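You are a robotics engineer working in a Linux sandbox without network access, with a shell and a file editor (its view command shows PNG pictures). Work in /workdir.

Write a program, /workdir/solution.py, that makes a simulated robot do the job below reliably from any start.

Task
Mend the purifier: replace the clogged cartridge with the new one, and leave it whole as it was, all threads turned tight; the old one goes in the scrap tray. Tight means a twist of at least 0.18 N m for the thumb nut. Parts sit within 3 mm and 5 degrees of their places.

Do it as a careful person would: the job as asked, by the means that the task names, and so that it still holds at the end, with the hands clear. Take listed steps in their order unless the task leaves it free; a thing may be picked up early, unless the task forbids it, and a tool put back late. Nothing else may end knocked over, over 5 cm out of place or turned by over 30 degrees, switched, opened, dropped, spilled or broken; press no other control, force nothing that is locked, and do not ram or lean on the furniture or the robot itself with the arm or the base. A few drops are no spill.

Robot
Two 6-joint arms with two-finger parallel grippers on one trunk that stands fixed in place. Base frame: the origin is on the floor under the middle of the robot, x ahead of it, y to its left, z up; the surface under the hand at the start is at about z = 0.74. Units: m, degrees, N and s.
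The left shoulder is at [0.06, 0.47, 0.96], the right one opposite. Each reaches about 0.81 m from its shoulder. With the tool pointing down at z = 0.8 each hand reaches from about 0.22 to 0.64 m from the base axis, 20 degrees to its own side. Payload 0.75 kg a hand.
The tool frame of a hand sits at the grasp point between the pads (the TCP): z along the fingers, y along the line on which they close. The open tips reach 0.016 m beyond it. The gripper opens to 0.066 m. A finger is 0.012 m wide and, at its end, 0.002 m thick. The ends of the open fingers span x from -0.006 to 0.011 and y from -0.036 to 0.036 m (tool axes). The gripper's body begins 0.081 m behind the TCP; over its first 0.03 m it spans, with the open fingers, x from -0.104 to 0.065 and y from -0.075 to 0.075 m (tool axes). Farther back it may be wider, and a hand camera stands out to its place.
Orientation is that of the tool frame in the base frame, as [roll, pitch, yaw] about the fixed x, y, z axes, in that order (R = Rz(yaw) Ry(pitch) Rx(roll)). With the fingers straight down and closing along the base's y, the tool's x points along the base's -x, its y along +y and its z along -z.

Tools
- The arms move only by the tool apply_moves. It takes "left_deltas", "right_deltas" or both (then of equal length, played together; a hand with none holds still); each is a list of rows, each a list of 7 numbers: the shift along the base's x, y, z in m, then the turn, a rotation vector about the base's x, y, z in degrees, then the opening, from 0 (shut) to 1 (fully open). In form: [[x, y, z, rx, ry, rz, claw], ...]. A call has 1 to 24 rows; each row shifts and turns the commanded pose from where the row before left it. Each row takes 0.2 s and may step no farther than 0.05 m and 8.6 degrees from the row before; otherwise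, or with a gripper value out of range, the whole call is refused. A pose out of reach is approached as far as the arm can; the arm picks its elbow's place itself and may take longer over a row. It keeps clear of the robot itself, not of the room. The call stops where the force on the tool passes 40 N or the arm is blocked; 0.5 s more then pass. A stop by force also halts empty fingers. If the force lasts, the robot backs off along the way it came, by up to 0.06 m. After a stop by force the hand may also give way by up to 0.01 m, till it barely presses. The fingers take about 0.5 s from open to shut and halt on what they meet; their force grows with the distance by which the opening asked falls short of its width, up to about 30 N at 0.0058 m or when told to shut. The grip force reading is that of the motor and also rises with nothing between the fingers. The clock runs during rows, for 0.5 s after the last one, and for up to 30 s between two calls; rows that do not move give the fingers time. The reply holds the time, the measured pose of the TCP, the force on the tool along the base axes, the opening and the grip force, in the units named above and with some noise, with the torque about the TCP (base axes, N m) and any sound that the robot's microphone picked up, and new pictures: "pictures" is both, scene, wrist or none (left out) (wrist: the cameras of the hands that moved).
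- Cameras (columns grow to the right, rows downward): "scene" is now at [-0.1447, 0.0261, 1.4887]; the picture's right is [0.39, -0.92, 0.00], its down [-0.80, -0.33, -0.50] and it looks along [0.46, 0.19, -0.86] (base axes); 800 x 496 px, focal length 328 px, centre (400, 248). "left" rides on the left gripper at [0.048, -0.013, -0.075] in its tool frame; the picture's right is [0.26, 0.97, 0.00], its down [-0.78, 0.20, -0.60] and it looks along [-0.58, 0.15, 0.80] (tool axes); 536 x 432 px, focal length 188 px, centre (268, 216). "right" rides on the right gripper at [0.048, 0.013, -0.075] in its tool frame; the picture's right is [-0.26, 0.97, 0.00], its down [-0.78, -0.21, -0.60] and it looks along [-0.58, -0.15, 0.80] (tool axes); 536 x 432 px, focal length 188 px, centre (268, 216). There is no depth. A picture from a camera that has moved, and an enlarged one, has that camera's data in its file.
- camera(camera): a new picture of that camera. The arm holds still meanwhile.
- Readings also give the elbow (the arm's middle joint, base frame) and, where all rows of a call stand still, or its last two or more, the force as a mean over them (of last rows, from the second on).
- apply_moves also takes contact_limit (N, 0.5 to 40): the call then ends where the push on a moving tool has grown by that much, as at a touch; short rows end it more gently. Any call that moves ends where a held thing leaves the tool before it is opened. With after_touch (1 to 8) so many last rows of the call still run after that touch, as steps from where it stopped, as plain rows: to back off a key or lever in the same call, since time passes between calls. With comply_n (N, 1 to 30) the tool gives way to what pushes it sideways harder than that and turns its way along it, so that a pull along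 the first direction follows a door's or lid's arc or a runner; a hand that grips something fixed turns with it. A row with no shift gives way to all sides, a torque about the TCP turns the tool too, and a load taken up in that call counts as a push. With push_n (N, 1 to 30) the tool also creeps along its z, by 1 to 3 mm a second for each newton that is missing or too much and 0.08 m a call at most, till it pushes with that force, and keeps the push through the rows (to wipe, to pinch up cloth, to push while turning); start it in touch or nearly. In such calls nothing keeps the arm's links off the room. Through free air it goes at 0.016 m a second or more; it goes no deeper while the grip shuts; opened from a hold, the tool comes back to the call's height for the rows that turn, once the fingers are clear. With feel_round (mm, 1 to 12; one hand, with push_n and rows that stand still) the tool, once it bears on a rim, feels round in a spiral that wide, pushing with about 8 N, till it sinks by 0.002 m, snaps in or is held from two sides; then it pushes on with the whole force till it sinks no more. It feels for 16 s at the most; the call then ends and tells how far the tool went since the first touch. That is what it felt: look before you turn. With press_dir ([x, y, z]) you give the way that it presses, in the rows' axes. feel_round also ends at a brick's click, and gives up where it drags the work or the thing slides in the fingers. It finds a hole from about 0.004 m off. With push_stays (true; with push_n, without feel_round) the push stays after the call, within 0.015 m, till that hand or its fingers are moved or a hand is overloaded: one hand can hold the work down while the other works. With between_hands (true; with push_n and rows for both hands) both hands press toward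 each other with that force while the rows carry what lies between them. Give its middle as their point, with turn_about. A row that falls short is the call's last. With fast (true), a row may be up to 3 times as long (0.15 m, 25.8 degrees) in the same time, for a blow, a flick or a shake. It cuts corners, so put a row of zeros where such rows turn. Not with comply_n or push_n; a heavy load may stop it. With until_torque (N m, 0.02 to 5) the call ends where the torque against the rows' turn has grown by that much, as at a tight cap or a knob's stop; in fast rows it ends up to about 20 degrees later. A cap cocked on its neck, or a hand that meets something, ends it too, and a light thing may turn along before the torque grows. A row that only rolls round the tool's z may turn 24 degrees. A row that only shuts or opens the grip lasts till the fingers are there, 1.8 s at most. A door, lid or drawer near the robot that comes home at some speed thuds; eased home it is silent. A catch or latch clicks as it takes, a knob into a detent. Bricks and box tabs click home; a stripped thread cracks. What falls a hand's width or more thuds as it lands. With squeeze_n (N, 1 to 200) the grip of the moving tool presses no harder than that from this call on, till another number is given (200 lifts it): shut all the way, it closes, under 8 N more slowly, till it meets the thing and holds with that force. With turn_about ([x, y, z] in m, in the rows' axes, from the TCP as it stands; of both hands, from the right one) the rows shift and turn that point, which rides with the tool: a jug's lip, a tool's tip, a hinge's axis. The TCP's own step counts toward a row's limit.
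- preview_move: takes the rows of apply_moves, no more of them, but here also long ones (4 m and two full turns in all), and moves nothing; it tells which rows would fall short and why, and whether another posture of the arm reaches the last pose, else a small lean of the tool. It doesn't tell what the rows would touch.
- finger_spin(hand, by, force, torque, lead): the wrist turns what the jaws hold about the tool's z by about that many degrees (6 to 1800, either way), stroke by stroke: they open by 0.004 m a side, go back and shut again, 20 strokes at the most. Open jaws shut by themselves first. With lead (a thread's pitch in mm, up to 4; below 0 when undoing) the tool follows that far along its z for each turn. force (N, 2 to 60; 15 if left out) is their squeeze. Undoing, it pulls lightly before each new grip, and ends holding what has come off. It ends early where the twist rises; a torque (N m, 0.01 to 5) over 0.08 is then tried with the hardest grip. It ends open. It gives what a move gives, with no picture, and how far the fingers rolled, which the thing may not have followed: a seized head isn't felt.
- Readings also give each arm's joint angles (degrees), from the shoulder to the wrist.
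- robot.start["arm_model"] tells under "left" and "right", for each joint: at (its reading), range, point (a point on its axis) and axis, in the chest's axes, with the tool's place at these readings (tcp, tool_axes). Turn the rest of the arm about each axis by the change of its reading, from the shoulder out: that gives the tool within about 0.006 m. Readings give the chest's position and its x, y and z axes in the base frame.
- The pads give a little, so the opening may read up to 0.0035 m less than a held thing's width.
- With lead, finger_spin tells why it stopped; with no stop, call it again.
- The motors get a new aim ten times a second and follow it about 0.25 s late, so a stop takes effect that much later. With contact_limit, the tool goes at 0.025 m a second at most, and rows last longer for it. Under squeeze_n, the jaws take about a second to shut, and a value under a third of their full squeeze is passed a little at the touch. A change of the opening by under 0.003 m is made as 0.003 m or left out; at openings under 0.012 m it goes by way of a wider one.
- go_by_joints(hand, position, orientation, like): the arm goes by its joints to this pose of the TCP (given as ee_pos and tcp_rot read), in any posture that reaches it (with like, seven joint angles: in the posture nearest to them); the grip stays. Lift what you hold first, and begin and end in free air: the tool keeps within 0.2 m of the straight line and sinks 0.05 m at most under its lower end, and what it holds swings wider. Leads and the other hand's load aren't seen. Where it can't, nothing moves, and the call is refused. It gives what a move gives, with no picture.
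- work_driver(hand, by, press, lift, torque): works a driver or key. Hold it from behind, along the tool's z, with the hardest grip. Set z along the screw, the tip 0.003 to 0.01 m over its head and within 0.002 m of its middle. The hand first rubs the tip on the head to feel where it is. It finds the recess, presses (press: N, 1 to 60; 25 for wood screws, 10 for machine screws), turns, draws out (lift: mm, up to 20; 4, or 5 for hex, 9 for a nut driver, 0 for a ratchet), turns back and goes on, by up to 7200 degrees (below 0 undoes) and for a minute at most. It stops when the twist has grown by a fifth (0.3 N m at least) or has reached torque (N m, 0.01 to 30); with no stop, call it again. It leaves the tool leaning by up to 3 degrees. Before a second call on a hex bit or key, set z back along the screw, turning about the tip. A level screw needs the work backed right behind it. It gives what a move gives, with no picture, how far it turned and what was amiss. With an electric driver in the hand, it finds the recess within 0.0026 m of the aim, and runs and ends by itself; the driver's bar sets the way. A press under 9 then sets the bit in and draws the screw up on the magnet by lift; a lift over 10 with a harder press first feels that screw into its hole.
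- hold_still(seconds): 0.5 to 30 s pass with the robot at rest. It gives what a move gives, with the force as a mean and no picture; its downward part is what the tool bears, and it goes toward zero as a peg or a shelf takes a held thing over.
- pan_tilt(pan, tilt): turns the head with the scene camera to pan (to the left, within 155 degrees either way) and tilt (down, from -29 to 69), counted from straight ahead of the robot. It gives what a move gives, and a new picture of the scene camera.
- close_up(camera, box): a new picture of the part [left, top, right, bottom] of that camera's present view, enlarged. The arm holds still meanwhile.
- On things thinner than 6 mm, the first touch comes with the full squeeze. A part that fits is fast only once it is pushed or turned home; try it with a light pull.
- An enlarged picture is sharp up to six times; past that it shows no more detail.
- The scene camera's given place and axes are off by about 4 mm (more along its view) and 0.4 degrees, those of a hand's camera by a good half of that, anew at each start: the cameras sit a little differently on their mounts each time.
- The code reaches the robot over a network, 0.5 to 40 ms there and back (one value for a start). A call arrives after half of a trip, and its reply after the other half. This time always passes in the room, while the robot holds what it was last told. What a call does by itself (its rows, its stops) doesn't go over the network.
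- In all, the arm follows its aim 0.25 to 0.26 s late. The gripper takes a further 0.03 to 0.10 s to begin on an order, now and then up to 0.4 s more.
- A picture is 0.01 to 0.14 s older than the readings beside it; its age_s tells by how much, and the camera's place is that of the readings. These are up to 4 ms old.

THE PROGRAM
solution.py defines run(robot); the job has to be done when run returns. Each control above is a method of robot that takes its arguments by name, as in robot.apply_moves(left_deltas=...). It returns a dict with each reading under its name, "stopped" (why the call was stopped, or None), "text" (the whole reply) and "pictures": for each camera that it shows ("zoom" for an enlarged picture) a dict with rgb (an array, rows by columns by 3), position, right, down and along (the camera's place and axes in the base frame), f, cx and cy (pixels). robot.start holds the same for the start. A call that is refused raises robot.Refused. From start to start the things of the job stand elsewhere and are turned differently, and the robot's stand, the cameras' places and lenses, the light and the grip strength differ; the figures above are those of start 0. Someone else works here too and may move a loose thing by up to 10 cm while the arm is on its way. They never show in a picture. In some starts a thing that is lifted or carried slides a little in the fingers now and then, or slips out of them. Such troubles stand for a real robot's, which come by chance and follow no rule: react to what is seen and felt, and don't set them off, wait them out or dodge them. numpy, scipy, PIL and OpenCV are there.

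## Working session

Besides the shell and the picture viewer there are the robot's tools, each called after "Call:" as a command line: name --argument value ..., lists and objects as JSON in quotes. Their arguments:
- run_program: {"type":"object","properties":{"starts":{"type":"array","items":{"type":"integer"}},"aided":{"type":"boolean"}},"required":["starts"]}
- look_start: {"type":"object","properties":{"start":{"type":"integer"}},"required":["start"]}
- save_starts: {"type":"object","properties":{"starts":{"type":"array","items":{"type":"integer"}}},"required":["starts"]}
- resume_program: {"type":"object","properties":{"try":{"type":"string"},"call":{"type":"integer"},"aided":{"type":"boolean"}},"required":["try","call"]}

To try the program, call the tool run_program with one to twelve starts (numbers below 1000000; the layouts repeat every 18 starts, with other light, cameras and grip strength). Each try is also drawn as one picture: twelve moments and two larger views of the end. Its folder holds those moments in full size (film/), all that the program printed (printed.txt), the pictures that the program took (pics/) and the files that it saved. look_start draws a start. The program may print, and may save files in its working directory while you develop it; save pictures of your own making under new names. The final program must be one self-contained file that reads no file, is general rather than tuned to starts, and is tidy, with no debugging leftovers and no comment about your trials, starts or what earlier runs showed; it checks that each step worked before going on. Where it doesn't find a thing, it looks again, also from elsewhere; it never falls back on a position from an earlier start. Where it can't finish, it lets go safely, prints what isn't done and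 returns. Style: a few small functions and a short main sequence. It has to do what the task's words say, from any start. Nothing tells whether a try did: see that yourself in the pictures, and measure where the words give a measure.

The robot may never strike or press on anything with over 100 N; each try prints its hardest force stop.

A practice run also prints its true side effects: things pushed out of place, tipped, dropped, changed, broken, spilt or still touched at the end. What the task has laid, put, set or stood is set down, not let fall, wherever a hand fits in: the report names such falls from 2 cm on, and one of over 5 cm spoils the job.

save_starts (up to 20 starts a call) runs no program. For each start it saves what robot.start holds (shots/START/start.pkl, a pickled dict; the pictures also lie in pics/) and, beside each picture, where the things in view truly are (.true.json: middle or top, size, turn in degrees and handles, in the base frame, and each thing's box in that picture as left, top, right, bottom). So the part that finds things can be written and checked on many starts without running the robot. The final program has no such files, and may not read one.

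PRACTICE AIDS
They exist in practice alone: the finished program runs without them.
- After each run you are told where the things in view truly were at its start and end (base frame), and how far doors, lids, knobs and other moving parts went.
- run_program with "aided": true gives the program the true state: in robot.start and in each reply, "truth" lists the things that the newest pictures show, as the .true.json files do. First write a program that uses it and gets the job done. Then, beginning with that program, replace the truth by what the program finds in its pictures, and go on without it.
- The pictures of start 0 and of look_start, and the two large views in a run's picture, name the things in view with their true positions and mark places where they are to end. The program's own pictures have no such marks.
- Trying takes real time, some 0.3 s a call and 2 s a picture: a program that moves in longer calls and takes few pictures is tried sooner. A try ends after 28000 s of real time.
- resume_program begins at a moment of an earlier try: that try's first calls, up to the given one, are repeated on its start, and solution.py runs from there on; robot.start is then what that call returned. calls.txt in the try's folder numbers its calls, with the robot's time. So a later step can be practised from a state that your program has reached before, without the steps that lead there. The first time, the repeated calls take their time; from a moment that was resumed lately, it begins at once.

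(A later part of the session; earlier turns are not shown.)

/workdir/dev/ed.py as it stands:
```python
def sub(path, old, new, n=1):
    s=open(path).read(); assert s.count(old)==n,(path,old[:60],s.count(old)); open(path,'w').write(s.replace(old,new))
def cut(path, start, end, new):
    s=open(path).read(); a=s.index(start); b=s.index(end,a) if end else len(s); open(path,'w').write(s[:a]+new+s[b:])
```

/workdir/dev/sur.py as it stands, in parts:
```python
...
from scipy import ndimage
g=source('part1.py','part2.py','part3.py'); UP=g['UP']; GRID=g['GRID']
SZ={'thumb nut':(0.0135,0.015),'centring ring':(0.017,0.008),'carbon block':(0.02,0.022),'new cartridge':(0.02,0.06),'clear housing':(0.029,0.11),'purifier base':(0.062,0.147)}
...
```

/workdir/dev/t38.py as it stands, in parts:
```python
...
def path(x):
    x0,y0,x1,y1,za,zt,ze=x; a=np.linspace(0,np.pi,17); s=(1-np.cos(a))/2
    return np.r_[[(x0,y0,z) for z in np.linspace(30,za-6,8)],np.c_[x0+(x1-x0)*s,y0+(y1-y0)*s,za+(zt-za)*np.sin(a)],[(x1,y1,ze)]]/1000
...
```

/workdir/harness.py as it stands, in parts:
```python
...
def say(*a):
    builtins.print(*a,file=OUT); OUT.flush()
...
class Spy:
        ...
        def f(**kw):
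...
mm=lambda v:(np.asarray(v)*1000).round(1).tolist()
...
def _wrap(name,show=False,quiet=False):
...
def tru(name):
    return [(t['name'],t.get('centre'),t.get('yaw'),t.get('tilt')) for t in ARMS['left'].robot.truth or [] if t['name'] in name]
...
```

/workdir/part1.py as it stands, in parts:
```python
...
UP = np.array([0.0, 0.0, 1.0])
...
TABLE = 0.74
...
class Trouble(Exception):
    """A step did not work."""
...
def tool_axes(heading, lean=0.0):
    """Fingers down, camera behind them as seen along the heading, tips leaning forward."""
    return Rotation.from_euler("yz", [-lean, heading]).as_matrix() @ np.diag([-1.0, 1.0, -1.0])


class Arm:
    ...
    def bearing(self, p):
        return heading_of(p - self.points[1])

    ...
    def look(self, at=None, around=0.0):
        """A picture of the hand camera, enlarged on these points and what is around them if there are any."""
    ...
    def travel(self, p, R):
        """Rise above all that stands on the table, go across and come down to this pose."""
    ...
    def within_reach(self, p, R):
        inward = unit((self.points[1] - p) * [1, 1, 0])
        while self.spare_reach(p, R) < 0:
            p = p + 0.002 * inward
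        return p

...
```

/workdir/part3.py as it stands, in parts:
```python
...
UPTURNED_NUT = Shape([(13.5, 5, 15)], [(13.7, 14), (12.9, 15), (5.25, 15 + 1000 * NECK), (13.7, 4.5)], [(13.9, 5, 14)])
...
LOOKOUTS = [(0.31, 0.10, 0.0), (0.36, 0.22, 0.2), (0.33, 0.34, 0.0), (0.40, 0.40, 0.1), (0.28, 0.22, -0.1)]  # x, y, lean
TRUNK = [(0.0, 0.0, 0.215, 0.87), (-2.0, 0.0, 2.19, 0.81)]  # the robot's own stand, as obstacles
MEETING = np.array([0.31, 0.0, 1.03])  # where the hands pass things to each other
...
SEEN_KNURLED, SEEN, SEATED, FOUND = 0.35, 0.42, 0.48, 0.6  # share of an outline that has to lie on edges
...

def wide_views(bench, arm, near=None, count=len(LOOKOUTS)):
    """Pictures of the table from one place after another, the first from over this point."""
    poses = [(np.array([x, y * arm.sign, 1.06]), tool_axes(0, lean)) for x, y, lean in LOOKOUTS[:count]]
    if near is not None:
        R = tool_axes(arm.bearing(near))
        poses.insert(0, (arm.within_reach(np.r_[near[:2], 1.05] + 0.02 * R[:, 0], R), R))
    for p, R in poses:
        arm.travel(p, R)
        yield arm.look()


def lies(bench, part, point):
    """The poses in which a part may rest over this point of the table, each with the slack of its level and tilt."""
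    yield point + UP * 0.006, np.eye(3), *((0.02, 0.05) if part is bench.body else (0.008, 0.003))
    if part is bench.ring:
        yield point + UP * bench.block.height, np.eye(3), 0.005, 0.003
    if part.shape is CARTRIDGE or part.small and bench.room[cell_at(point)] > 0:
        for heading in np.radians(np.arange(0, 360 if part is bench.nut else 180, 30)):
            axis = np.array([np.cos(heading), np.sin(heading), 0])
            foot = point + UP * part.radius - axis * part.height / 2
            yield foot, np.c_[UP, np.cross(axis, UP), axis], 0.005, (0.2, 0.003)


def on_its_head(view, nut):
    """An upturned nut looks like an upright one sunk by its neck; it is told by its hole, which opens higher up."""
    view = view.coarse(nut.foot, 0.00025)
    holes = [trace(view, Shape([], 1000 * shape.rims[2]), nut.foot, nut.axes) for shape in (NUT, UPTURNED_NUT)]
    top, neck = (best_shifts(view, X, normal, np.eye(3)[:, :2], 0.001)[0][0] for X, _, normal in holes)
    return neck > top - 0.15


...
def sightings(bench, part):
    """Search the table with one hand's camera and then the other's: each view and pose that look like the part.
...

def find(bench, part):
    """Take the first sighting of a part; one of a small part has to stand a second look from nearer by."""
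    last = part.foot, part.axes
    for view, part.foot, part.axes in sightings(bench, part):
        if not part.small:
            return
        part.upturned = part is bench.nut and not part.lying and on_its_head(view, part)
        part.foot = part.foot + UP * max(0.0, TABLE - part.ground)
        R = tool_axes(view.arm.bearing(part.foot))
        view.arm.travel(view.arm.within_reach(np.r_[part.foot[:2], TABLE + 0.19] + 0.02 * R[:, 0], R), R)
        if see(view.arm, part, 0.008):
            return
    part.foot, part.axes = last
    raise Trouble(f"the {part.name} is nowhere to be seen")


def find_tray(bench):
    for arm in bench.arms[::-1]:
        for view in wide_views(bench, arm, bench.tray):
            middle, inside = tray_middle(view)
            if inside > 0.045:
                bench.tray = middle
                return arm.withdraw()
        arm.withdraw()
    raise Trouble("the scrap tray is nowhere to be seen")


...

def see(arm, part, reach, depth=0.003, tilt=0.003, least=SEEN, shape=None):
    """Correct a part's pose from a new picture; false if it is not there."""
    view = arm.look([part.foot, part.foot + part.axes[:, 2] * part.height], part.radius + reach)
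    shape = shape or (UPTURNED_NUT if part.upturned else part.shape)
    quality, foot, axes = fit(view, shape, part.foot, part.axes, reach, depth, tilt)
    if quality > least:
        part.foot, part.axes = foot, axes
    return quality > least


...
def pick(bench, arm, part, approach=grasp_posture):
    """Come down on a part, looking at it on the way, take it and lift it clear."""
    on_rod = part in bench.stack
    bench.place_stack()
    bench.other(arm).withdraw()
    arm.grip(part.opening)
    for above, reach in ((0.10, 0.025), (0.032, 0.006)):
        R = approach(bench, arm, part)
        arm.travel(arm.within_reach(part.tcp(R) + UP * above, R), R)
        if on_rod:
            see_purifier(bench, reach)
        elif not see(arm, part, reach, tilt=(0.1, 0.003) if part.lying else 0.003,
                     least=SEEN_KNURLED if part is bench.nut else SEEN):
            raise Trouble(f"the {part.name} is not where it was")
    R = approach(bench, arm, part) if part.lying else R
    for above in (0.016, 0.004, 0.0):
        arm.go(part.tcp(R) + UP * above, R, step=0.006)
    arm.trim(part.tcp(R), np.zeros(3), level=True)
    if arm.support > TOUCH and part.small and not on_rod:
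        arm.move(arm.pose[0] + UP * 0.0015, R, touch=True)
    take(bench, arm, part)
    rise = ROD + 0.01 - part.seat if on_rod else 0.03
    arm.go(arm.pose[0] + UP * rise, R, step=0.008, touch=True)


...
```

```bash
cd /workdir && python - <<'E'
import sys; sys.path.insert(0,'dev')
from ed import *
P='part3.py'
cut(P,'def wide_views(','def lies(','''def over(arm, point, height=ALOFT):
    """The pose from which this hand's camera looks down on a point."""
    R = tool_axes(arm.bearing(point))
    return arm.within_reach(np.r_[point[:2], height] + 0.02 * R[:, 0], R), R


def wide_views(bench, arm, near=None, count=len(LOOKOUTS)):
    """Pictures of the table from one place after another, the first from over this point."""
    poses = [(np.array([x, y * arm.sign, 1.06]), tool_axes(0, lean)) for x, y, lean in LOOKOUTS[:count]]
    if near is not None:
        poses.insert(0, over(arm, near))
    for p, R in poses:
        arm.travel(p, R)
        yield arm.look()


''')
cut(P,'def find(bench, part):','def find_tray(','''def confirm(arm, part):
    """Look at a sighting from right above, where a printed picture no longer fits; then at a small part from nearer."""
    arm.travel(*over(arm, part.foot))
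    if not see(arm, part, 0.012, 0.005, least=FOUND - 0.08):
        return False
    if part.small:
        arm.travel(*over(arm, part.foot, TABLE + 0.19))
    return not part.small or see(arm, part, 0.008)


def find(bench, part):
    """Take the first sighting of a part that is borne out; the purifier is too large to be mistaken."""
    last = part.foot, part.axes
    for view, part.foot, part.axes in sightings(bench, part):
        if part is bench.body:
            return
        part.upturned = part is bench.nut and not part.lying and on_its_head(view, part)
        part.foot = part.foot + UP * max(0.0, TABLE - part.ground)
        if confirm(view.arm, part):
            return
    part.foot, part.axes = last
    raise Trouble(f"the {part.name} is nowhere to be seen")


''')
sub(P,'def see(arm, part, reach, depth=0.003, tilt=0.003, least=SEEN, shape=None):','def see(arm, part, reach, depth=0.003, tilt=None, least=SEEN, shape=None):')
sub(P,'''    shape = shape or (UPTURNED_NUT if part.upturned else part.shape)
''','''    shape = shape or (UPTURNED_NUT if part.upturned else part.shape)
    tilt = tilt or ((0.1, 0.003) if part.lying else 0.003)
''')
sub(P,'''        elif not see(arm, part, reach, tilt=(0.1, 0.003) if part.lying else 0.003,
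                     least=SEEN_KNURLED if part is bench.nut else SEEN):
''','''        elif not see(arm, part, reach, least=SEEN_KNURLED if part is bench.nut else SEEN):
''')
sub(P,'TRUNK = [(0.0,','ALOFT = 1.05  # a height at which the fingers clear even the tall things that are no part of the job\nTRUNK = [(0.0,')
E
cat > dev/exp_search.py <<'E'


_wrap('confirm',lambda r,a,p:(r,p.name,a.side,mm(p.foot),p.lying,p.upturned,[round(f['out'][0],2) for f in FITS[-2:]],[t for t in tru(('thumb nut','carbon block','centring ring','new cartridge')) if t[0]==p.name]))
_drop_steps=steps
def steps(bench):
    S=_drop_steps(bench)
    def absent(part):
        keep=part.foot
        part.foot=np.array([0.36,-0.2,TABLE]); say('ABSENT',part.name)
        try: find(bench,part); say('FALSE FIND',part.name,part.foot)
        except Trouble as t: say('none:',t)
        part.foot,part.axes,part.upturned=keep,np.eye(3),False
    return S[:1]+[('absent',None,partial(absent,p)) for p in (bench.nut,bench.old,bench.ring)]+S[1:]
E
cat part1.py part2.py part3.py > solution.py && python dev/undefined.py; cat part1.py part2.py part3.py harness.py dev/exp_drop.py dev/exp_search.py > solution.py; ls resume.txt 2>/dev/null; python -c "import ast;ast.parse(open('/workdir/solution.py').read())"; rm -f out.txt
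```

```text
unused set() lines 1552 long []
```

Call:
run_program --starts '[26,28,29,21,23,31,35,24]' --aided true

```text
start 26: the program ran to its end; ended at 1888 s after 1526 calls; force stops 1, the hardest at 40 N; side effects: filter nut was dropped, not set down; picture: runs/033_start26/film.png
truly, at the start (base frame, m): purifier base middle [0.424, 0.094, 0.811], turned -24.0 degrees; centring ring middle [0.417, 0.097, 0.766], turned -24.0 degrees; centring ring middle [0.417, 0.097, 0.834], turned -24.0 degrees; carbon block middle [0.417, 0.097, 0.849], turned -24.0 degrees; clear housing middle [0.417, 0.097, 0.812], turned -24.0 degrees; housing lid middle [0.417, 0.097, 0.864], turned -24.0 degrees; new cartridge middle [0.403, 0.359, 0.759], turned 173.0 degrees; thumb nut middle [0.417, 0.097, 0.879], turned -24.0 degrees; clogged cartridge middle [0.417, 0.097, 0.8], turned -24.0 degrees; filter scrap top [0.339, -0.302, 0.744], turned -83.0 degrees; leaflet middle [0.546, -0.222, 0.873], turned -88.0 degrees; parts board middle [0.373, 0.253, 0.752], turned -90.0 degrees; scrap tray middle [0.339, -0.302, 0.755], turned -83.0 degrees
truly, at the end (base frame, m): purifier base middle [0.424, 0.094, 0.811], turned -24.0 degrees; centring ring middle [0.417, 0.097, 0.766], turned -24.0 degrees; centring ring middle [0.277, 0.211, 0.766], turned -44.0 degrees; carbon block middle [0.277, 0.21, 0.751], turned -20.0 degrees; clear housing middle [0.487, 0.311, 0.79], turned -74.0 degrees; housing lid middle [0.487, 0.31, 0.842], turned -74.0 degrees; new cartridge middle [0.281, 0.321, 0.77], turned 101.0 degrees; thumb nut middle [0.326, -0.001, 0.747], turned 177.0 degrees; clogged cartridge middle [0.417, 0.097, 0.8], turned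 -24.0 degrees; filter scrap top [0.339, -0.302, 0.744], turned -83.0 degrees; scrap tray middle [0.339, -0.302, 0.755], turned -83.0 degrees; parts board middle [0.376, 0.252, 0.752], turned -88.0 degrees; leaflet middle [0.546, -0.222, 0.873], turned -88.0 degrees

start 28: the program ran to its end; ended at 1136 s after 1017 calls; force stops 0; side effects: none; picture: runs/033_start28/film.png
truly, at the start (base frame, m): purifier base middle [0.474, 0.122, 0.811], turned -113.0 degrees; centring ring middle [0.477, 0.129, 0.766], turned -113.0 degrees; centring ring middle [0.477, 0.129, 0.834], turned -113.0 degrees; carbon block middle [0.477, 0.129, 0.849], turned -113.0 degrees; clear housing middle [0.477, 0.129, 0.812], turned -113.0 degrees; housing lid middle [0.477, 0.129, 0.864], turned -113.0 degrees; new cartridge middle [0.386, 0.312, 0.78], turned -8.0 degrees; thumb nut middle [0.477, 0.129, 0.879], turned -113.0 degrees; clogged cartridge middle [0.477, 0.129, 0.8], turned -113.0 degrees; filter scrap top [0.328, -0.251, 0.744], turned -75.0 degrees; parts board middle [0.364, 0.284, 0.752], turned -89.0 degrees; leaflet middle [0.56, -0.196, 0.873], turned -93.0 degrees; scrap tray middle [0.328, -0.251, 0.755], turned -75.0 degrees; blue towel middle [0.789, 0.232, 0.77], its own corners [[0.863, 0.337, 0.754], [0.781, 0.25, 0.741], [0.786, 0.086, 0.741], [0.717, 0.266, 0.741]], 15% lying open
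truly, at the end (base frame, m): purifier base middle [0.474, 0.122, 0.811], turned -113.0 degrees; centring ring middle [0.477, 0.128, 0.766], turned -113.0 degrees; centring ring middle [0.477, 0.128, 0.834], turned -113.0 degrees; carbon block middle [0.477, 0.128, 0.849], turned -113.0 degrees; clear housing middle [0.476, 0.127, 0.812], turned -113.0 degrees; housing lid middle [0.477, 0.128, 0.864], turned -113.0 degrees; new cartridge middle [0.386, 0.313, 0.78], turned -8.0 degrees; thumb nut middle [0.359, 0.223, 0.751], turned 164.0 degrees; clogged cartridge middle [0.477, 0.128, 0.8], turned -113.0 degrees; filter scrap top [0.328, -0.251, 0.744], turned -75.0 degrees; scrap tray middle [0.328, -0.251, 0.755], turned -75.0 degrees; parts board middle [0.364, 0.284, 0.752], turned -89.0 degrees; leaflet middle [0.56, -0.196, 0.873], turned -93.0 degrees

start 29: the program ran to its end; ended at 1195 s after 1123 calls; force stops 1, the hardest at 40 N; side effects: filter new on the floor; filter nut was dropped, not set down; picture: runs/033_start29/film.png
truly, at the start (base frame, m): purifier base middle [0.354, 0.022, 0.811], turned -75.0 degrees; centring ring middle [0.352, 0.029, 0.766], turned -75.0 degrees; centring ring middle [0.352, 0.029, 0.834], turned -75.0 degrees; carbon block middle [0.352, 0.029, 0.849], turned -75.0 degrees; clear housing middle [0.352, 0.029, 0.812], turned -75.0 degrees; housing lid middle [0.352, 0.029, 0.864], turned -75.0 degrees; new cartridge middle [0.4, 0.278, 0.78], turned -64.0 degrees; thumb nut middle [0.352, 0.029, 0.879], turned -75.0 degrees; clogged cartridge middle [0.352, 0.029, 0.8], turned -75.0 degrees; filter scrap top [0.341, -0.286, 0.744], turned -102.0 degrees; leaflet middle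 [0.552, -0.209, 0.873], turned -91.0 degrees; scrap tray middle [0.341, -0.286, 0.755], turned -102.0 degrees; parts board middle [0.372, 0.251, 0.752], turned -98.0 degrees
truly, at the end (base frame, m): purifier base middle [0.354, 0.022, 0.811], turned -76.0 degrees; centring ring middle [0.352, 0.029, 0.766], turned -76.0 degrees; centring ring middle [0.352, 0.029, 0.834], turned -76.0 degrees; carbon block middle [0.352, 0.029, 0.849], turned -76.0 degrees; clear housing middle [0.352, 0.029, 0.812], turned -76.0 degrees; housing lid middle [0.352, 0.029, 0.864], turned -76.0 degrees; thumb nut middle [0.416, 0.268, 0.757], turned 151.0 degrees; clogged cartridge middle [0.352, 0.029, 0.8], turned -76.0 degrees; filter scrap top [0.341, -0.286, 0.744], turned -102.0 degrees; scrap tray middle [0.341, -0.286, 0.755], turned -102.0 degrees; parts board middle [0.372, 0.251, 0.752], turned -98.0 degrees; leaflet middle [0.552, -0.209, 0.873], turned -91.0 degrees

start 21: the program ran to its end; ended at 1265 s after 1170 calls; force stops 0; side effects: filter nut was dropped, not set down; picture: runs/033_start21/film.png
truly, at the start (base frame, m): purifier base middle [0.336, 0.028, 0.811], turned -55.0 degrees; centring ring middle [0.331, 0.035, 0.766], turned -55.0 degrees; centring ring middle [0.331, 0.035, 0.834], turned -55.0 degrees; carbon block middle [0.331, 0.035, 0.849], turned -55.0 degrees; clear housing middle [0.331, 0.035, 0.812], turned -55.0 degrees; housing lid middle [0.331, 0.035, 0.864], turned -55.0 degrees; new cartridge middle [0.32, 0.219, 0.78], turned 138.0 degrees; thumb nut middle [0.331, 0.035, 0.879], turned -55.0 degrees; clogged cartridge middle [0.331, 0.035, 0.8], turned -55.0 degrees; filter scrap top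 [0.347, -0.356, 0.744], turned -66.0 degrees; parts board middle [0.36, 0.2, 0.752], turned -73.0 degrees; scrap tray middle [0.347, -0.356, 0.755], turned -66.0 degrees; leaflet middle [0.573, -0.287, 0.873], turned -97.0 degrees
truly, at the end (base frame, m): purifier base middle [0.336, 0.028, 0.811], turned -55.0 degrees; centring ring middle [0.331, 0.035, 0.766], turned -55.0 degrees; centring ring middle [0.331, 0.035, 0.834], turned -55.0 degrees; carbon block middle [0.331, 0.035, 0.849], turned -55.0 degrees; clear housing middle [0.331, 0.035, 0.812], turned -55.0 degrees; housing lid middle [0.331, 0.035, 0.864], turned -55.0 degrees; new cartridge middle [0.32, 0.219, 0.78], turned 138.0 degrees; thumb nut middle [0.401, 0.01, 0.755], turned 113.0 degrees; clogged cartridge middle [0.331, 0.035, 0.8], turned -55.0 degrees; filter scrap top [0.347, -0.356, 0.744], turned -66.0 degrees; scrap tray middle [0.347, -0.356, 0.755], turned -66.0 degrees; parts board middle [0.36, 0.2, 0.752], turned -73.0 degrees; leaflet middle [0.573, -0.287, 0.873], turned -97.0 degrees

start 23: the program ran to its end; ended at 1742 s after 1406 calls; force stops 0; side effects: filter nut was dropped, not set down; picture: runs/033_start23/film.png
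truly, at the start (base frame, m): purifier base middle [0.358, 0.121, 0.811], turned -131.0 degrees; centring ring middle [0.363, 0.127, 0.766], turned -131.0 degrees; centring ring middle [0.363, 0.127, 0.834], turned -131.0 degrees; carbon block middle [0.363, 0.127, 0.849], turned -131.0 degrees; clear housing middle [0.363, 0.127, 0.812], turned -131.0 degrees; housing lid middle [0.363, 0.127, 0.864], turned -131.0 degrees; new cartridge middle [0.459, 0.324, 0.78], turned 142.0 degrees; thumb nut middle [0.363, 0.127, 0.879], turned -131.0 degrees; clogged cartridge middle [0.363, 0.127, 0.8], turned -131.0 degrees; filter scrap top [0.375, -0.232, 0.744], turned -96.0 degrees; parts board middle [0.408, 0.291, 0.752], turned -104.0 degrees; scrap tray middle [0.375, -0.232, 0.755], turned -96.0 degrees; leaflet middle [0.591, -0.189, 0.873], turned -86.0 degrees
truly, at the end (base frame, m): purifier base middle [0.358, 0.121, 0.811], turned -131.0 degrees; centring ring middle [0.363, 0.127, 0.766], turned -131.0 degrees; centring ring middle [0.32, 0.374, 0.766], turned -28.0 degrees; carbon block middle [0.32, 0.373, 0.751], turned 171.0 degrees; clear housing middle [0.26, 0.234, 0.79], turned -117.0 degrees; housing lid middle [0.26, 0.234, 0.842], turned -118.0 degrees; new cartridge middle [0.459, 0.324, 0.78], turned 141.0 degrees; thumb nut middle [0.5, 0.221, 0.747], turned -41.0 degrees; clogged cartridge middle [0.363, 0.127, 0.8], turned -131.0 degrees; filter scrap top [0.375, -0.232, 0.744], turned -96.0 degrees; scrap tray middle [0.375, -0.232, 0.755], turned -96.0 degrees; parts board middle [0.408, 0.292, 0.752], turned -104.0 degrees; leaflet middle [0.591, -0.191, 0.873], turned -86.0 degrees

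start 31: the program did not end by itself; ended at 885 s after 952 calls; force stops 0; side effects: none; picture: runs/033_start31/film.png
truly, at the start (base frame, m): purifier base middle [0.316, 0.005, 0.811], turned -58.0 degrees; centring ring middle [0.312, 0.011, 0.766], turned -58.0 degrees; centring ring middle [0.312, 0.011, 0.834], turned -58.0 degrees; carbon block middle [0.312, 0.011, 0.849], turned -58.0 degrees; clear housing middle [0.312, 0.011, 0.812], turned -58.0 degrees; housing lid middle [0.312, 0.011, 0.864], turned -58.0 degrees; new cartridge middle [0.393, 0.24, 0.78], turned 104.0 degrees; thumb nut middle [0.312, 0.011, 0.879], turned -58.0 degrees; clogged cartridge middle [0.312, 0.011, 0.8], turned -58.0 degrees; filter scrap top [0.408, -0.315, 0.744], turned -84.0 degrees; parts board middle [0.421, 0.227, 0.752], turned -97.0 degrees; leaflet middle [0.587, -0.181, 0.873], turned -91.0 degrees; scrap tray middle [0.408, -0.315, 0.755], turned -84.0 degrees
truly, at the end (base frame, m): purifier base middle [0.316, 0.005, 0.811], turned -58.0 degrees; centring ring middle [0.312, 0.011, 0.766], turned -58.0 degrees; centring ring middle [0.312, 0.011, 0.834], turned -58.0 degrees; carbon block middle [0.312, 0.011, 0.849], turned -58.0 degrees; clear housing middle [0.312, 0.011, 0.812], turned -58.0 degrees; housing lid middle [0.312, 0.011, 0.864], turned -58.0 degrees; new cartridge middle [0.393, 0.24, 0.78], turned 104.0 degrees; thumb nut middle [0.183, 0.278, 0.747], turned -159.0 degrees; clogged cartridge middle [0.312, 0.011, 0.8], turned -58.0 degrees; filter scrap top [0.408, -0.315, 0.744], turned -84.0 degrees; scrap tray middle [0.408, -0.315, 0.755], turned -84.0 degrees; parts board middle [0.421, 0.227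, 0.752], turned -97.0 degrees; leaflet middle [0.587, -0.181, 0.873], turned -91.0 degrees

start 35: the program ran to its end; ended at 981 s after 995 calls; force stops 0; side effects: none; picture: runs/033_start35/film.png
truly, at the start (base frame, m): purifier base middle [0.361, 0.06, 0.811], turned -76.0 degrees; centring ring middle [0.359, 0.067, 0.766], turned -76.0 degrees; centring ring middle [0.359, 0.067, 0.834], turned -76.0 degrees; carbon block middle [0.359, 0.067, 0.849], turned -76.0 degrees; clear housing middle [0.359, 0.067, 0.812], turned -76.0 degrees; housing lid middle [0.359, 0.067, 0.864], turned -76.0 degrees; new cartridge middle [0.401, 0.265, 0.78], turned 110.0 degrees; thumb nut middle [0.359, 0.067, 0.879], turned -76.0 degrees; clogged cartridge middle [0.359, 0.067, 0.8], turned -76.0 degrees; filter scrap top [0.397, -0.268, 0.744], turned -112.0 degrees; scrap tray middle [0.397, -0.268, 0.755], turned -112.0 degrees; leaflet middle [0.608, -0.134, 0.873], turned -90.0 degrees; parts board middle [0.408, 0.3, 0.752], turned -90.0 degrees
truly, at the end (base frame, m): purifier base middle [0.361, 0.06, 0.811], turned -77.0 degrees; centring ring middle [0.359, 0.067, 0.766], turned -77.0 degrees; centring ring middle [0.359, 0.067, 0.834], turned -77.0 degrees; carbon block middle [0.359, 0.067, 0.849], turned -77.0 degrees; clear housing middle [0.359, 0.067, 0.812], turned -77.0 degrees; housing lid middle [0.359, 0.067, 0.864], turned -77.0 degrees; new cartridge middle [0.401, 0.265, 0.78], turned 110.0 degrees; clogged cartridge middle [0.359, 0.067, 0.8], turned -77.0 degrees; filter scrap top [0.397, -0.268, 0.744], turned -112.0 degrees; parts board middle [0.408, 0.3, 0.752], turned -90.0 degrees; scrap tray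 middle [0.397, -0.268, 0.755], turned -112.0 degrees

start 24: the program ran to its end; ended at 1474 s after 1250 calls; force stops 3, the hardest at 50 N; side effects: filter nut was dropped, not set down; picture: runs/033_start24/film.png
truly, at the start (base frame, m): purifier base middle [0.413, -0.058, 0.811], turned -92.0 degrees; centring ring middle [0.413, -0.051, 0.766], turned -92.0 degrees; centring ring middle [0.413, -0.051, 0.834], turned -92.0 degrees; carbon block middle [0.413, -0.051, 0.849], turned -92.0 degrees; clear housing middle [0.413, -0.051, 0.812], turned -92.0 degrees; housing lid middle [0.413, -0.051, 0.864], turned -92.0 degrees; new cartridge middle [0.498, 0.174, 0.759], turned -50.0 degrees; thumb nut middle [0.413, -0.051, 0.879], turned -92.0 degrees; clogged cartridge middle [0.413, -0.051, 0.8], turned -92.0 degrees; filter scrap top [0.375, -0.411, 0.744], turned -85.0 degrees; leaflet middle [0.61, -0.274, 0.873], turned -93.0 degrees; scrap tray middle [0.375, -0.411, 0.755], turned -85.0 degrees; parts board middle [0.419, 0.102, 0.752], turned -56.0 degrees
truly, at the end (base frame, m): purifier base middle [0.413, -0.058, 0.811], turned -92.0 degrees; centring ring middle [0.413, -0.051, 0.766], turned -92.0 degrees; centring ring middle [0.29, -0.542, 0.766], turned -166.0 degrees; carbon block middle [0.29, -0.543, 0.751], turned 30.0 degrees; clear housing middle [0.296, -0.092, 0.79], turned -24.0 degrees; housing lid middle [0.296, -0.092, 0.842], turned -25.0 degrees; new cartridge middle [0.312, -0.285, 0.77], turned 111.0 degrees; thumb nut middle [0.369, -0.553, 0.747], turned -100.0 degrees; clogged cartridge middle [0.413, -0.051, 0.8], turned -92.0 degrees; filter scrap top [0.374, -0.428, 0.744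], turned -82.0 degrees; scrap tray middle [0.374, -0.428, 0.755], turned -82.0 degrees; leaflet middle [0.61, -0.274, 0.873], turned -93.0 degrees; parts board middle [0.419, 0.102, 0.752], turned -56.0 degrees
```

```bash
cd /workdir && cp dev/solution_final_v13.py solution.py; for s in 26 28 29 21 23 31 35 24; do echo "=== $s"; grep -E "^< confirm|^ABSENT|^FALSE|^none|^!!|^RECOVERED|Traceback|Error" runs/033_start$s/out.txt | sed -E 's/np.float64//g; s/np.(True|False)_/\1/g; s/thumb nut/nut/g; s/, /,/g; s/< confirm//' | cut -c1-170 | awk '/^\ ?\(True/{n++; next} {if(n)print "  ["n" confirmed]"; n=0; print}' | uniq -c | sed -E 's/^ +1 //' | head -60; done
```

```text
=== 26
  [1 confirmed]
ABSENT nut
  [1 confirmed]
FALSE FIND nut [ 0.494  -0.1327  0.7478]
ABSENT clogged cartridge
none: the clogged cartridge is nowhere to be seen
ABSENT centring ring
 (False,'centring ring','right',[695.3,96.3,757.0],True,False,[(0.57),(0.33)],[('centring ring',[0.417,0.097,0.766],-24.0,0),('centring ring',[0.417,0.097,0.834],-24.0,0)
 (False,'centring ring','right',[679.5,-430.4,743.1],False,False,[(0.55),(0.28)],[('centring ring',[0.417,0.097,0.766],-24.0,0),('centring ring',[0.417,0.097,0.834],-24.0
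 (False,'centring ring','left',[569.9,91.9,759.2],True,False,[(0.31),(0.23)],[('centring ring',[0.417,0.097,0.766],-24.0,0),('centring ring',[0.417,0.097,0.834],-24.0,0)]
none: the centring ring is nowhere to be seen
!! Mishap: the nut slipped out of the fingers
  [4 confirmed]
RECOVERED 0
!! Mishap: the nut slipped out of the fingers
  [4 confirmed]
RECOVERED 1
!! Mishap: the nut slipped out of the fingers
  [3 confirmed]
RECOVERED 2
!! Mishap: the nut slipped out of the fingers
  [1 confirmed]
!! Mishap: the nut is not where it was
  [1 confirmed]
RECOVERED 3
  [1 confirmed]
!! Mishap: tipped on purpose
  [3 confirmed]
RECOVERED block
  [1 confirmed]
!! Mishap: the left arm was stopped: stopped in row 6 (left hand): the force on the tool passed its limit at 40 N (the readings are from after the stop); the commanded po
RECOVERED ring
=== 28
  [1 confirmed]
ABSENT nut
  [1 confirmed]
FALSE FIND nut [0.5849 0.1626 0.7535]
ABSENT clogged cartridge
 (False,'clogged cartridge','left',[493.2,-41.1,760.1],True,False,[(0.25),(0.32)],[])
 (False,'clogged cartridge','left',[494.8,-41.3,760.1],True,False,[(0.23),(0.27)],[])
none: the clogged cartridge is nowhere to be seen
ABSENT centring ring
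 (False,'centring ring','right',[592.3,207.7,757.0],True,False,[(0.88),(0.4)],[('centring ring',[0.477,0.129,0.766],-113.0,0),('centring ring',[0.477,0.129,0.834],-113.0,
  [1 confirmed]
FALSE FIND centring ring [0.578  0.2092 0.7534]
!! Mishap: the nut slipped out of the fingers
  [3 confirmed]
RECOVERED 0
!! Mishap: the nut slipped out of the fingers
 (False,'nut','left',[359.7,220.0,741.9],False,False,[(0.38),(0.49)],[('nut',[0.359,0.223,0.751],164.0,36)])
  [1 confirmed]
!! Mishap: the nut is not where it was
 (False,'nut','right',[589.4,180.3,757.6],True,False,[(0.61),(0.46)],[('nut',[0.359,0.223,0.751],164.0,36)])
!! Mishap: the nut is nowhere to be seen
 (False,'nut','left',[360.3,220.8,740.5],False,False,[(0.43),(0.48)],[('nut',[0.359,0.223,0.751],164.0,36)])
  [1 confirmed]
!! Mishap: the nut is not where it was
 (False,'nut','left',[605.3,109.8,753.5],True,False,[(0.41),(0.04)],[('nut',[0.359,0.223,0.751],164.0,36)])
 (False,'nut','right',[587.5,180.0,758.7],True,False,[(0.57),(0.44)],[('nut',[0.359,0.223,0.751],164.0,36)])
 (False,'nut','right',[650.3,-390.5,745.6],False,True,[(0.55),(0.33)],[('nut',[0.359,0.223,0.751],164.0,36)])
!! Mishap: the nut is nowhere to be seen
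 (False,'nut','left',[359.5,219.3,743.0],False,False,[(0.41),(0.48)],[('nut',[0.359,0.223,0.751],164.0,36)])
 (False,'nut','right',[585.5,176.2,757.8],True,False,[(0.6),(0.51)],[('nut',[0.359,0.223,0.751],164.0,36)])
 (False,'nut','right',[657.8,-392.5,747.9],False,True,[(0.55),(0.35)],[('nut',[0.359,0.223,0.751],164.0,36)])
!! Mishap: the nut is nowhere to be seen
 (False,'nut','right',[584.9,176.4,761.0],True,False,[(0.58),(0.5)],[('nut',[0.359,0.223,0.751],164.0,36)])
!! Mishap: the nut is nowhere to be seen
!! Not done: nut 1; nut 2; nut 3; housing; block; ring
=== 29
  [1 confirmed]
ABSENT nut
 (False,'nut','right',[663.7,-402.6,749.7],False,True,[(0.57),(0.37)],[('nut',[0.352,0.029,0.879],-75.0,0)])
none: the nut is nowhere to be seen
ABSENT clogged cartridge
 (False,'clogged cartridge','left',[434.4,-46.7,760.0],True,False,[(0.27),(0.28)],[])
none: the clogged cartridge is nowhere to be seen
ABSENT centring ring
 (False,'centring ring','right',[467.1,82.9,757.0],True,False,[(0.43),(0.24)],[('centring ring',[0.352,0.029,0.766],-75.0,0),('centring ring',[0.352,0.029,0.834],-75.0,0)
 (False,'centring ring','right',[665.2,-397.2,759.6],False,False,[(0.58),(0.33)],[('centring ring',[0.352,0.029,0.766],-75.0,0),('centring ring',[0.352,0.029,0.834],-75.0
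none: the centring ring is nowhere to be seen
!! Mishap: the nut slipped out of the fingers
  [2 confirmed]
!! Mishap: the nut slipped out of the fingers
  [1 confirmed]
RECOVERED 0
!! Mishap: the nut slipped out of the fingers
  [1 confirmed]
RECOVERED 1
!! Mishap: the nut slipped out of the fingers
  [1 confirmed]
RECOVERED 2
!! Mishap: the nut slipped out of the fingers
 (False,'nut','left',[372.7,314.0,753.5],True,False,[(0.55),(0.32)],[('nut',[0.416,0.268,0.757],151.0,180)])
  [1 confirmed]
!! Mishap: the nut is not where it was
 (False,'nut','left',[379.5,292.1,744.9],False,True,[(0.56),(0.24)],[('nut',[0.416,0.268,0.757],151.0,180)])
 (False,'nut','left',[389.4,318.6,753.5],True,False,[(0.57),(0.24)],[('nut',[0.416,0.268,0.757],151.0,180)])
  [1 confirmed]
!! Mishap: the left arm was stopped: stopped in row 5 (left hand): the force on the tool passed its limit at 40 N (the readings are from after the stop); the commanded po
 (False,'nut','left',[376.9,304.8,756.8],True,False,[(0.48),(0.31)],[('nut',[0.416,0.268,0.757],151.0,180)])
 (False,'nut','left',[365.4,294.5,753.5],True,False,[(0.75),(0.35)],[('nut',[0.416,0.268,0.757],151.0,180)])
 (False,'nut','right',[483.0,47.4,753.5],True,False,[(0.43),(0.3)],[('nut',[0.416,0.268,0.757],151.0,180)])
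 (False,'nut','right',[676.2,-405.5,745.3],False,True,[(0.6),(0.37)],[('nut',[0.416,0.268,0.757],151.0,180)])
  [1 confirmed]
!! Mishap: no hand fits in where the nut lies
  [1 confirmed]
!! Mishap: the nut is not where it was
  [1 confirmed]
!! Mishap: no hand fits in where the nut lies
 (False,'nut','right',[410.9,74.7,753.5],True,False,[(0.69),(0.44)],[('nut',[0.416,0.268,0.757],151.0,180)])
 (False,'nut','right',[483.1,46.3,753.5],True,False,[(0.42),(0.31)],[('nut',[0.416,0.268,0.757],151.0,180)])
 (False,'nut','right',[675.0,-404.7,746.1],False,True,[(0.58),(0.38)],[('nut',[0.416,0.268,0.757],151.0,180)])
 (False,'nut','right',[662.8,-403.6,749.3],False,True,[(0.58),(0.35)],[('nut',[0.416,0.268,0.757],151.0,180)])
  [1 confirmed]
!! Mishap: no hand fits in where the nut lies
!! Not done: nut 3; housing; block; ring
=== 21
  [1 confirmed]
ABSENT nut
 (False,'nut','left',[470.0,-71.5,753.5],True,False,[(0.26),(0.05)],[('nut',[0.331,0.035,0.879],-55.0,0)])
none: the nut is nowhere to be seen
ABSENT clogged cartridge
 (False,'clogged cartridge','left',[365.0,-51.9,761.7],True,False,[(0.26),(0.08)],[])
none: the clogged cartridge is nowhere to be seen
ABSENT centring ring
  [1 confirmed]
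FALSE FIND centring ring [ 0.4946 -0.3783  0.7733]
!! Mishap: the nut slipped out of the fingers
  [3 confirmed]
RECOVERED 0
!! Mishap: the nut slipped out of the fingers
  [1 confirmed]
RECOVERED 1
!! Mishap: the nut slipped out of the fingers
!! Mishap: the nut is nowhere to be seen
 (False,'nut','left',[470.9,-72.9,753.5],True,False,[(0.27),(0.04)],[('nut',[0.401,0.01,0.755],113.0,127)])
 (False,'nut','right',[390.5,128.4,753.5],True,False,[(0.57),(0.19)],[('nut',[0.401,0.01,0.755],113.0,127)])
 (False,'nut','right',[397.1,0.2,753.5],True,False,[(0.4),(0.48)],[('nut',[0.401,0.01,0.755],113.0,127)])
!! Mishap: the nut is nowhere to be seen
 (False,'nut','left',[468.0,-69.7,753.5],True,False,[(0.26),(0.05)],[('nut',[0.401,0.01,0.755],113.0,127)])
 (False,'nut','right',[387.2,114.9,759.6],True,False,[(0.57),(0.15)],[('nut',[0.401,0.01,0.755],113.0,127)])
!! Mishap: the nut is nowhere to be seen
 (False,'nut','left',[470.9,-71.4,753.5],True,False,[(0.27),(0.05)],[('nut',[0.401,0.01,0.755],113.0,127)])
!! Mishap: the nut is nowhere to be seen
 (False,'nut','left',[470.0,-71.2,753.5],True,False,[(0.27),(0.04)],[('nut',[0.401,0.01,0.755],113.0,127)])
 (False,'nut','right',[390.7,128.6,753.5],True,False,[(0.56),(0.2)],[('nut',[0.401,0.01,0.755],113.0,127)])
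!! Mishap: the nut is nowhere to be seen
 (False,'nut','left',[468.0,-69.4,753.5],True,False,[(0.26),(0.05)],[('nut',[0.401,0.01,0.755],113.0,127)])
!! Mishap: the nut is nowhere to be seen
!! Not done: nut 2; nut 3; housing; block; ring
=== 23
  [1 confirmed]
ABSENT nut
none: the nut is nowhere to be seen
ABSENT clogged cartridge
none: the clogged cartridge is nowhere to be seen
ABSENT centring ring
none: the centring ring is nowhere to be seen
!! Mishap: the nut slipped out of the fingers
  [4 confirmed]
RECOVERED 0
!! Mishap: the nut slipped out of the fingers
  [1 confirmed]
RECOVERED 1
!! Mishap: the nut slipped out of the fingers
  [2 confirmed]
!! Mishap: the nut slipped out of the fingers
  [3 confirmed]
RECOVERED 2
!! Mishap: the nut slipped out of the fingers
  [1 confirmed]
RECOVERED 3
  [1 confirmed]
!! Mishap: tipped on purpose
  [3 confirmed]
RECOVERED block
  [1 confirmed]
!! Mishap: tipped on purpose
  [1 confirmed]
RECOVERED ring
=== 31
  [1 confirmed]
ABSENT nut
 (False,'nut','right',[447.8,89.2,753.5],True,False,[(0.45),(0.08)],[('nut',[0.312,0.011,0.879],-58.0,0)])
none: the nut is nowhere to be seen
ABSENT clogged cartridge
 (False,'clogged cartridge','left',[514.5,-37.6,760.0],True,False,[(0.31),(0.36)],[])
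none: the clogged cartridge is nowhere to be seen
ABSENT centring ring
 (False,'centring ring','right',[389.1,93.9,759.4],True,False,[(0.58),(0.07)],[('centring ring',[0.312,0.011,0.766],-58.0,0),('centring ring',[0.312,0.011,0.834],-58.0,0)
  [1 confirmed]
FALSE FIND centring ring [ 0.5298 -0.1112  0.7436]
!! Mishap: the nut slipped out of the fingers
      3 !! Mishap: the nut is nowhere to be seen
 (False,'nut','right',[447.4,90.0,753.5],True,False,[(0.46),(0.08)],[('nut',[0.183,0.278,0.747],-159.0,180)])
!! Mishap: the nut is nowhere to be seen
 (False,'nut','right',[450.5,94.9,753.5],True,False,[(0.43),(0.07)],[('nut',[0.183,0.278,0.747],-159.0,180)])
      2 !! Mishap: the nut is nowhere to be seen
!! Not done: nut 0; nut 1; nut 2; nut 3; housing; block; ring
=== 35
  [1 confirmed]
ABSENT nut
 (False,'nut','left',[489.6,-92.0,753.5],True,False,[(0.53),(0.08)],[('nut',[0.359,0.067,0.879],-76.0,0)])
none: the nut is nowhere to be seen
ABSENT clogged cartridge
none: the clogged cartridge is nowhere to be seen
ABSENT centring ring
 (False,'centring ring','left',[530.8,75.3,767.7],True,False,[(0.43),(0.49)],[('centring ring',[0.359,0.067,0.766],-76.0,0),('centring ring',[0.359,0.067,0.834],-76.0,0)]
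 (False,'centring ring','left',[478.1,-98.4,757.0],True,False,[(0.54),(0.14)],[('centring ring',[0.359,0.067,0.766],-76.0,0),('centring ring',[0.359,0.067,0.834],-76.0,0)
 (False,'centring ring','left',[483.6,-95.0,757.0],True,False,[(0.52),(0.21)],[('centring ring',[0.359,0.067,0.766],-76.0,0),('centring ring',[0.359,0.067,0.834],-76.0,0)
none: the centring ring is nowhere to be seen
!! Mishap: the nut slipped out of the fingers
 (False,'nut','left',[445.9,-95.8,753.5],True,False,[(0.56),(0.06)],[('nut',[0.949,0.256,0.11],-5.0,180)])
 (False,'nut','left',[413.3,-42.0,753.5],True,False,[(0.38),(0.05)],[('nut',[0.949,0.256,0.11],-5.0,180)])
 (False,'nut','left',[488.6,-94.1,753.5],True,False,[(0.42),(0.07)],[('nut',[0.949,0.256,0.11],-5.0,180)])
 (False,'nut','left',[487.1,-92.2,753.5],True,False,[(0.42),(0.06)],[('nut',[0.949,0.256,0.11],-5.0,180)])
!! Mishap: the nut is nowhere to be seen
 (False,'nut','left',[443.0,-93.3,753.5],True,False,[(0.58),(0.04)],[('nut',[0.949,0.256,0.11],-5.0,180)])
 (False,'nut','left',[412.9,-43.3,753.5],True,False,[(0.43),(0.04)],[('nut',[0.949,0.256,0.11],-5.0,180)])
 (False,'nut','left',[488.2,-50.3,753.5],True,False,[(0.39),(0.06)],[('nut',[0.949,0.256,0.11],-5.0,180)])
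 (False,'nut','left',[489.2,-92.7,753.5],True,False,[(0.43),(0.08)],[('nut',[0.949,0.256,0.11],-5.0,180)])
 (False,'nut','left',[487.3,-92.7,753.5],True,False,[(0.44),(0.08)],[('nut',[0.949,0.256,0.11],-5.0,180)])
 (False,'nut','right',[483.1,96.2,755.0],True,False,[(0.39),(0.33)],[('nut',[0.949,0.256,0.11],-5.0,180)])
!! Mishap: the nut is nowhere to be seen
 (False,'nut','left',[442.3,-89.3,753.5],True,False,[(0.45),(0.04)],[('nut',[0.949,0.256,0.11],-5.0,180)])
 (False,'nut','left',[412.8,-47.0,753.5],True,False,[(0.45),(0.05)],[('nut',[0.949,0.256,0.11],-5.0,180)])
 (False,'nut','left',[472.3,-97.7,754.6],True,False,[(0.47),(0.09)],[('nut',[0.949,0.256,0.11],-5.0,180)])
 (False,'nut','left',[473.2,-99.7,753.5],True,False,[(0.47),(0.07)],[('nut',[0.949,0.256,0.11],-5.0,180)])
!! Mishap: the nut is nowhere to be seen
 (False,'nut','left',[413.4,-43.2,753.5],True,False,[(0.43),(0.05)],[('nut',[0.949,0.256,0.11],-5.0,180)])
 (False,'nut','left',[488.8,-90.9,754.3],True,False,[(0.46),(0.08)],[('nut',[0.949,0.256,0.11],-5.0,180)])
 (False,'nut','left',[473.2,-100.0,753.5],True,False,[(0.46),(0.09)],[('nut',[0.949,0.256,0.11],-5.0,180)])
  [1 confirmed]
!! Mishap: no hand fits in where the nut lies
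 (False,'nut','left',[487.3,-50.7,753.6],True,False,[(0.38),(0.08)],[('nut',[0.949,0.256,0.11],-5.0,180)])
 (False,'nut','left',[487.2,-50.5,753.5],True,False,[(0.38),(0.08)],[('nut',[0.949,0.256,0.11],-5.0,180)])
 (False,'nut','left',[488.2,-90.9,753.5],True,False,[(0.45),(0.07)],[('nut',[0.949,0.256,0.11],-5.0,180)])
!! Mishap: the nut is nowhere to be seen
 (False,'nut','right',[361.3,175.2,755.1],True,False,[(0.71),(0.19)],[('nut',[0.949,0.256,0.11],-5.0,180)])
 (False,'nut','left',[488.5,-51.9,753.5],True,False,[(0.37),(0.07)],[('nut',[0.949,0.256,0.11],-5.0,180)])
 (False,'nut','left',[492.5,-96.7,753.5],True,False,[(0.47),(0.15)],[('nut',[0.949,0.256,0.11],-5.0,180)])
!! Mishap: the nut is nowhere to be seen
!! Not done: nut 0; nut 1; nut 2; nut 3; housing; block; ring
=== 24
  [1 confirmed]
ABSENT nut
none: the nut is nowhere to be seen
ABSENT clogged cartridge
 (False,'clogged cartridge','left',[575.1,271.7,760.6],True,False,[(0.38),(0.29)],[])
none: the clogged cartridge is nowhere to be seen
ABSENT centring ring
none: the centring ring is nowhere to be seen
!! Mishap: the nut slipped out of the fingers
  [1 confirmed]
RECOVERED 0
!! Mishap: the nut slipped out of the fingers
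  [1 confirmed]
RECOVERED 1
!! Mishap: the nut slipped out of the fingers
  [1 confirmed]
RECOVERED 2
!! Mishap: the nut slipped out of the fingers
  [3 confirmed]
!! Mishap: the right arm was stopped: stopped in row 4 (right hand): the force on the tool passed its limit at 50 N (the readings are from after the stop); the commanded 
  [1 confirmed]
!! Mishap: the right arm was stopped: stopped in row 4 (right hand): the force on the tool passed its limit at 49 N (the readings are from after the stop); the commanded 
  [1 confirmed]
!! Mishap: the right arm was stopped: stopped in row 4 (right hand): the force on the tool passed its limit at 49 N (the readings are from after the stop); the commanded 
  [1 confirmed]
RECOVERED 3
  [1 confirmed]
!! Mishap: tipped on purpose
  [3 confirmed]
RECOVERED block
  [1 confirmed]
!! Mishap: tipped on purpose
  [1 confirmed]
RECOVERED ringawk: cmd. line:1: warning: regexp escape sequence `\ ' is not a known regexp operator
awk: cmd. line:1: warning: regexp escape sequence `\ ' is not a known regexp operator
awk: cmd. line:1: warning: regexp escape sequence `\ ' is not a known regexp operator
awk: cmd. line:1: warning: regexp escape sequence `\ ' is not a known regexp operator
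awk: cmd. line:1: warning: regexp escape sequence `\ ' is not a known regexp operator
awk: cmd. line:1: warning: regexp escape sequence `\ ' is not a known regexp operator
awk: cmd. line:1: warning: regexp escape sequence `\ ' is not a known regexp operator
awk: cmd. line:1: warning: regexp escape sequence `\ ' is not a known regexp operator
```

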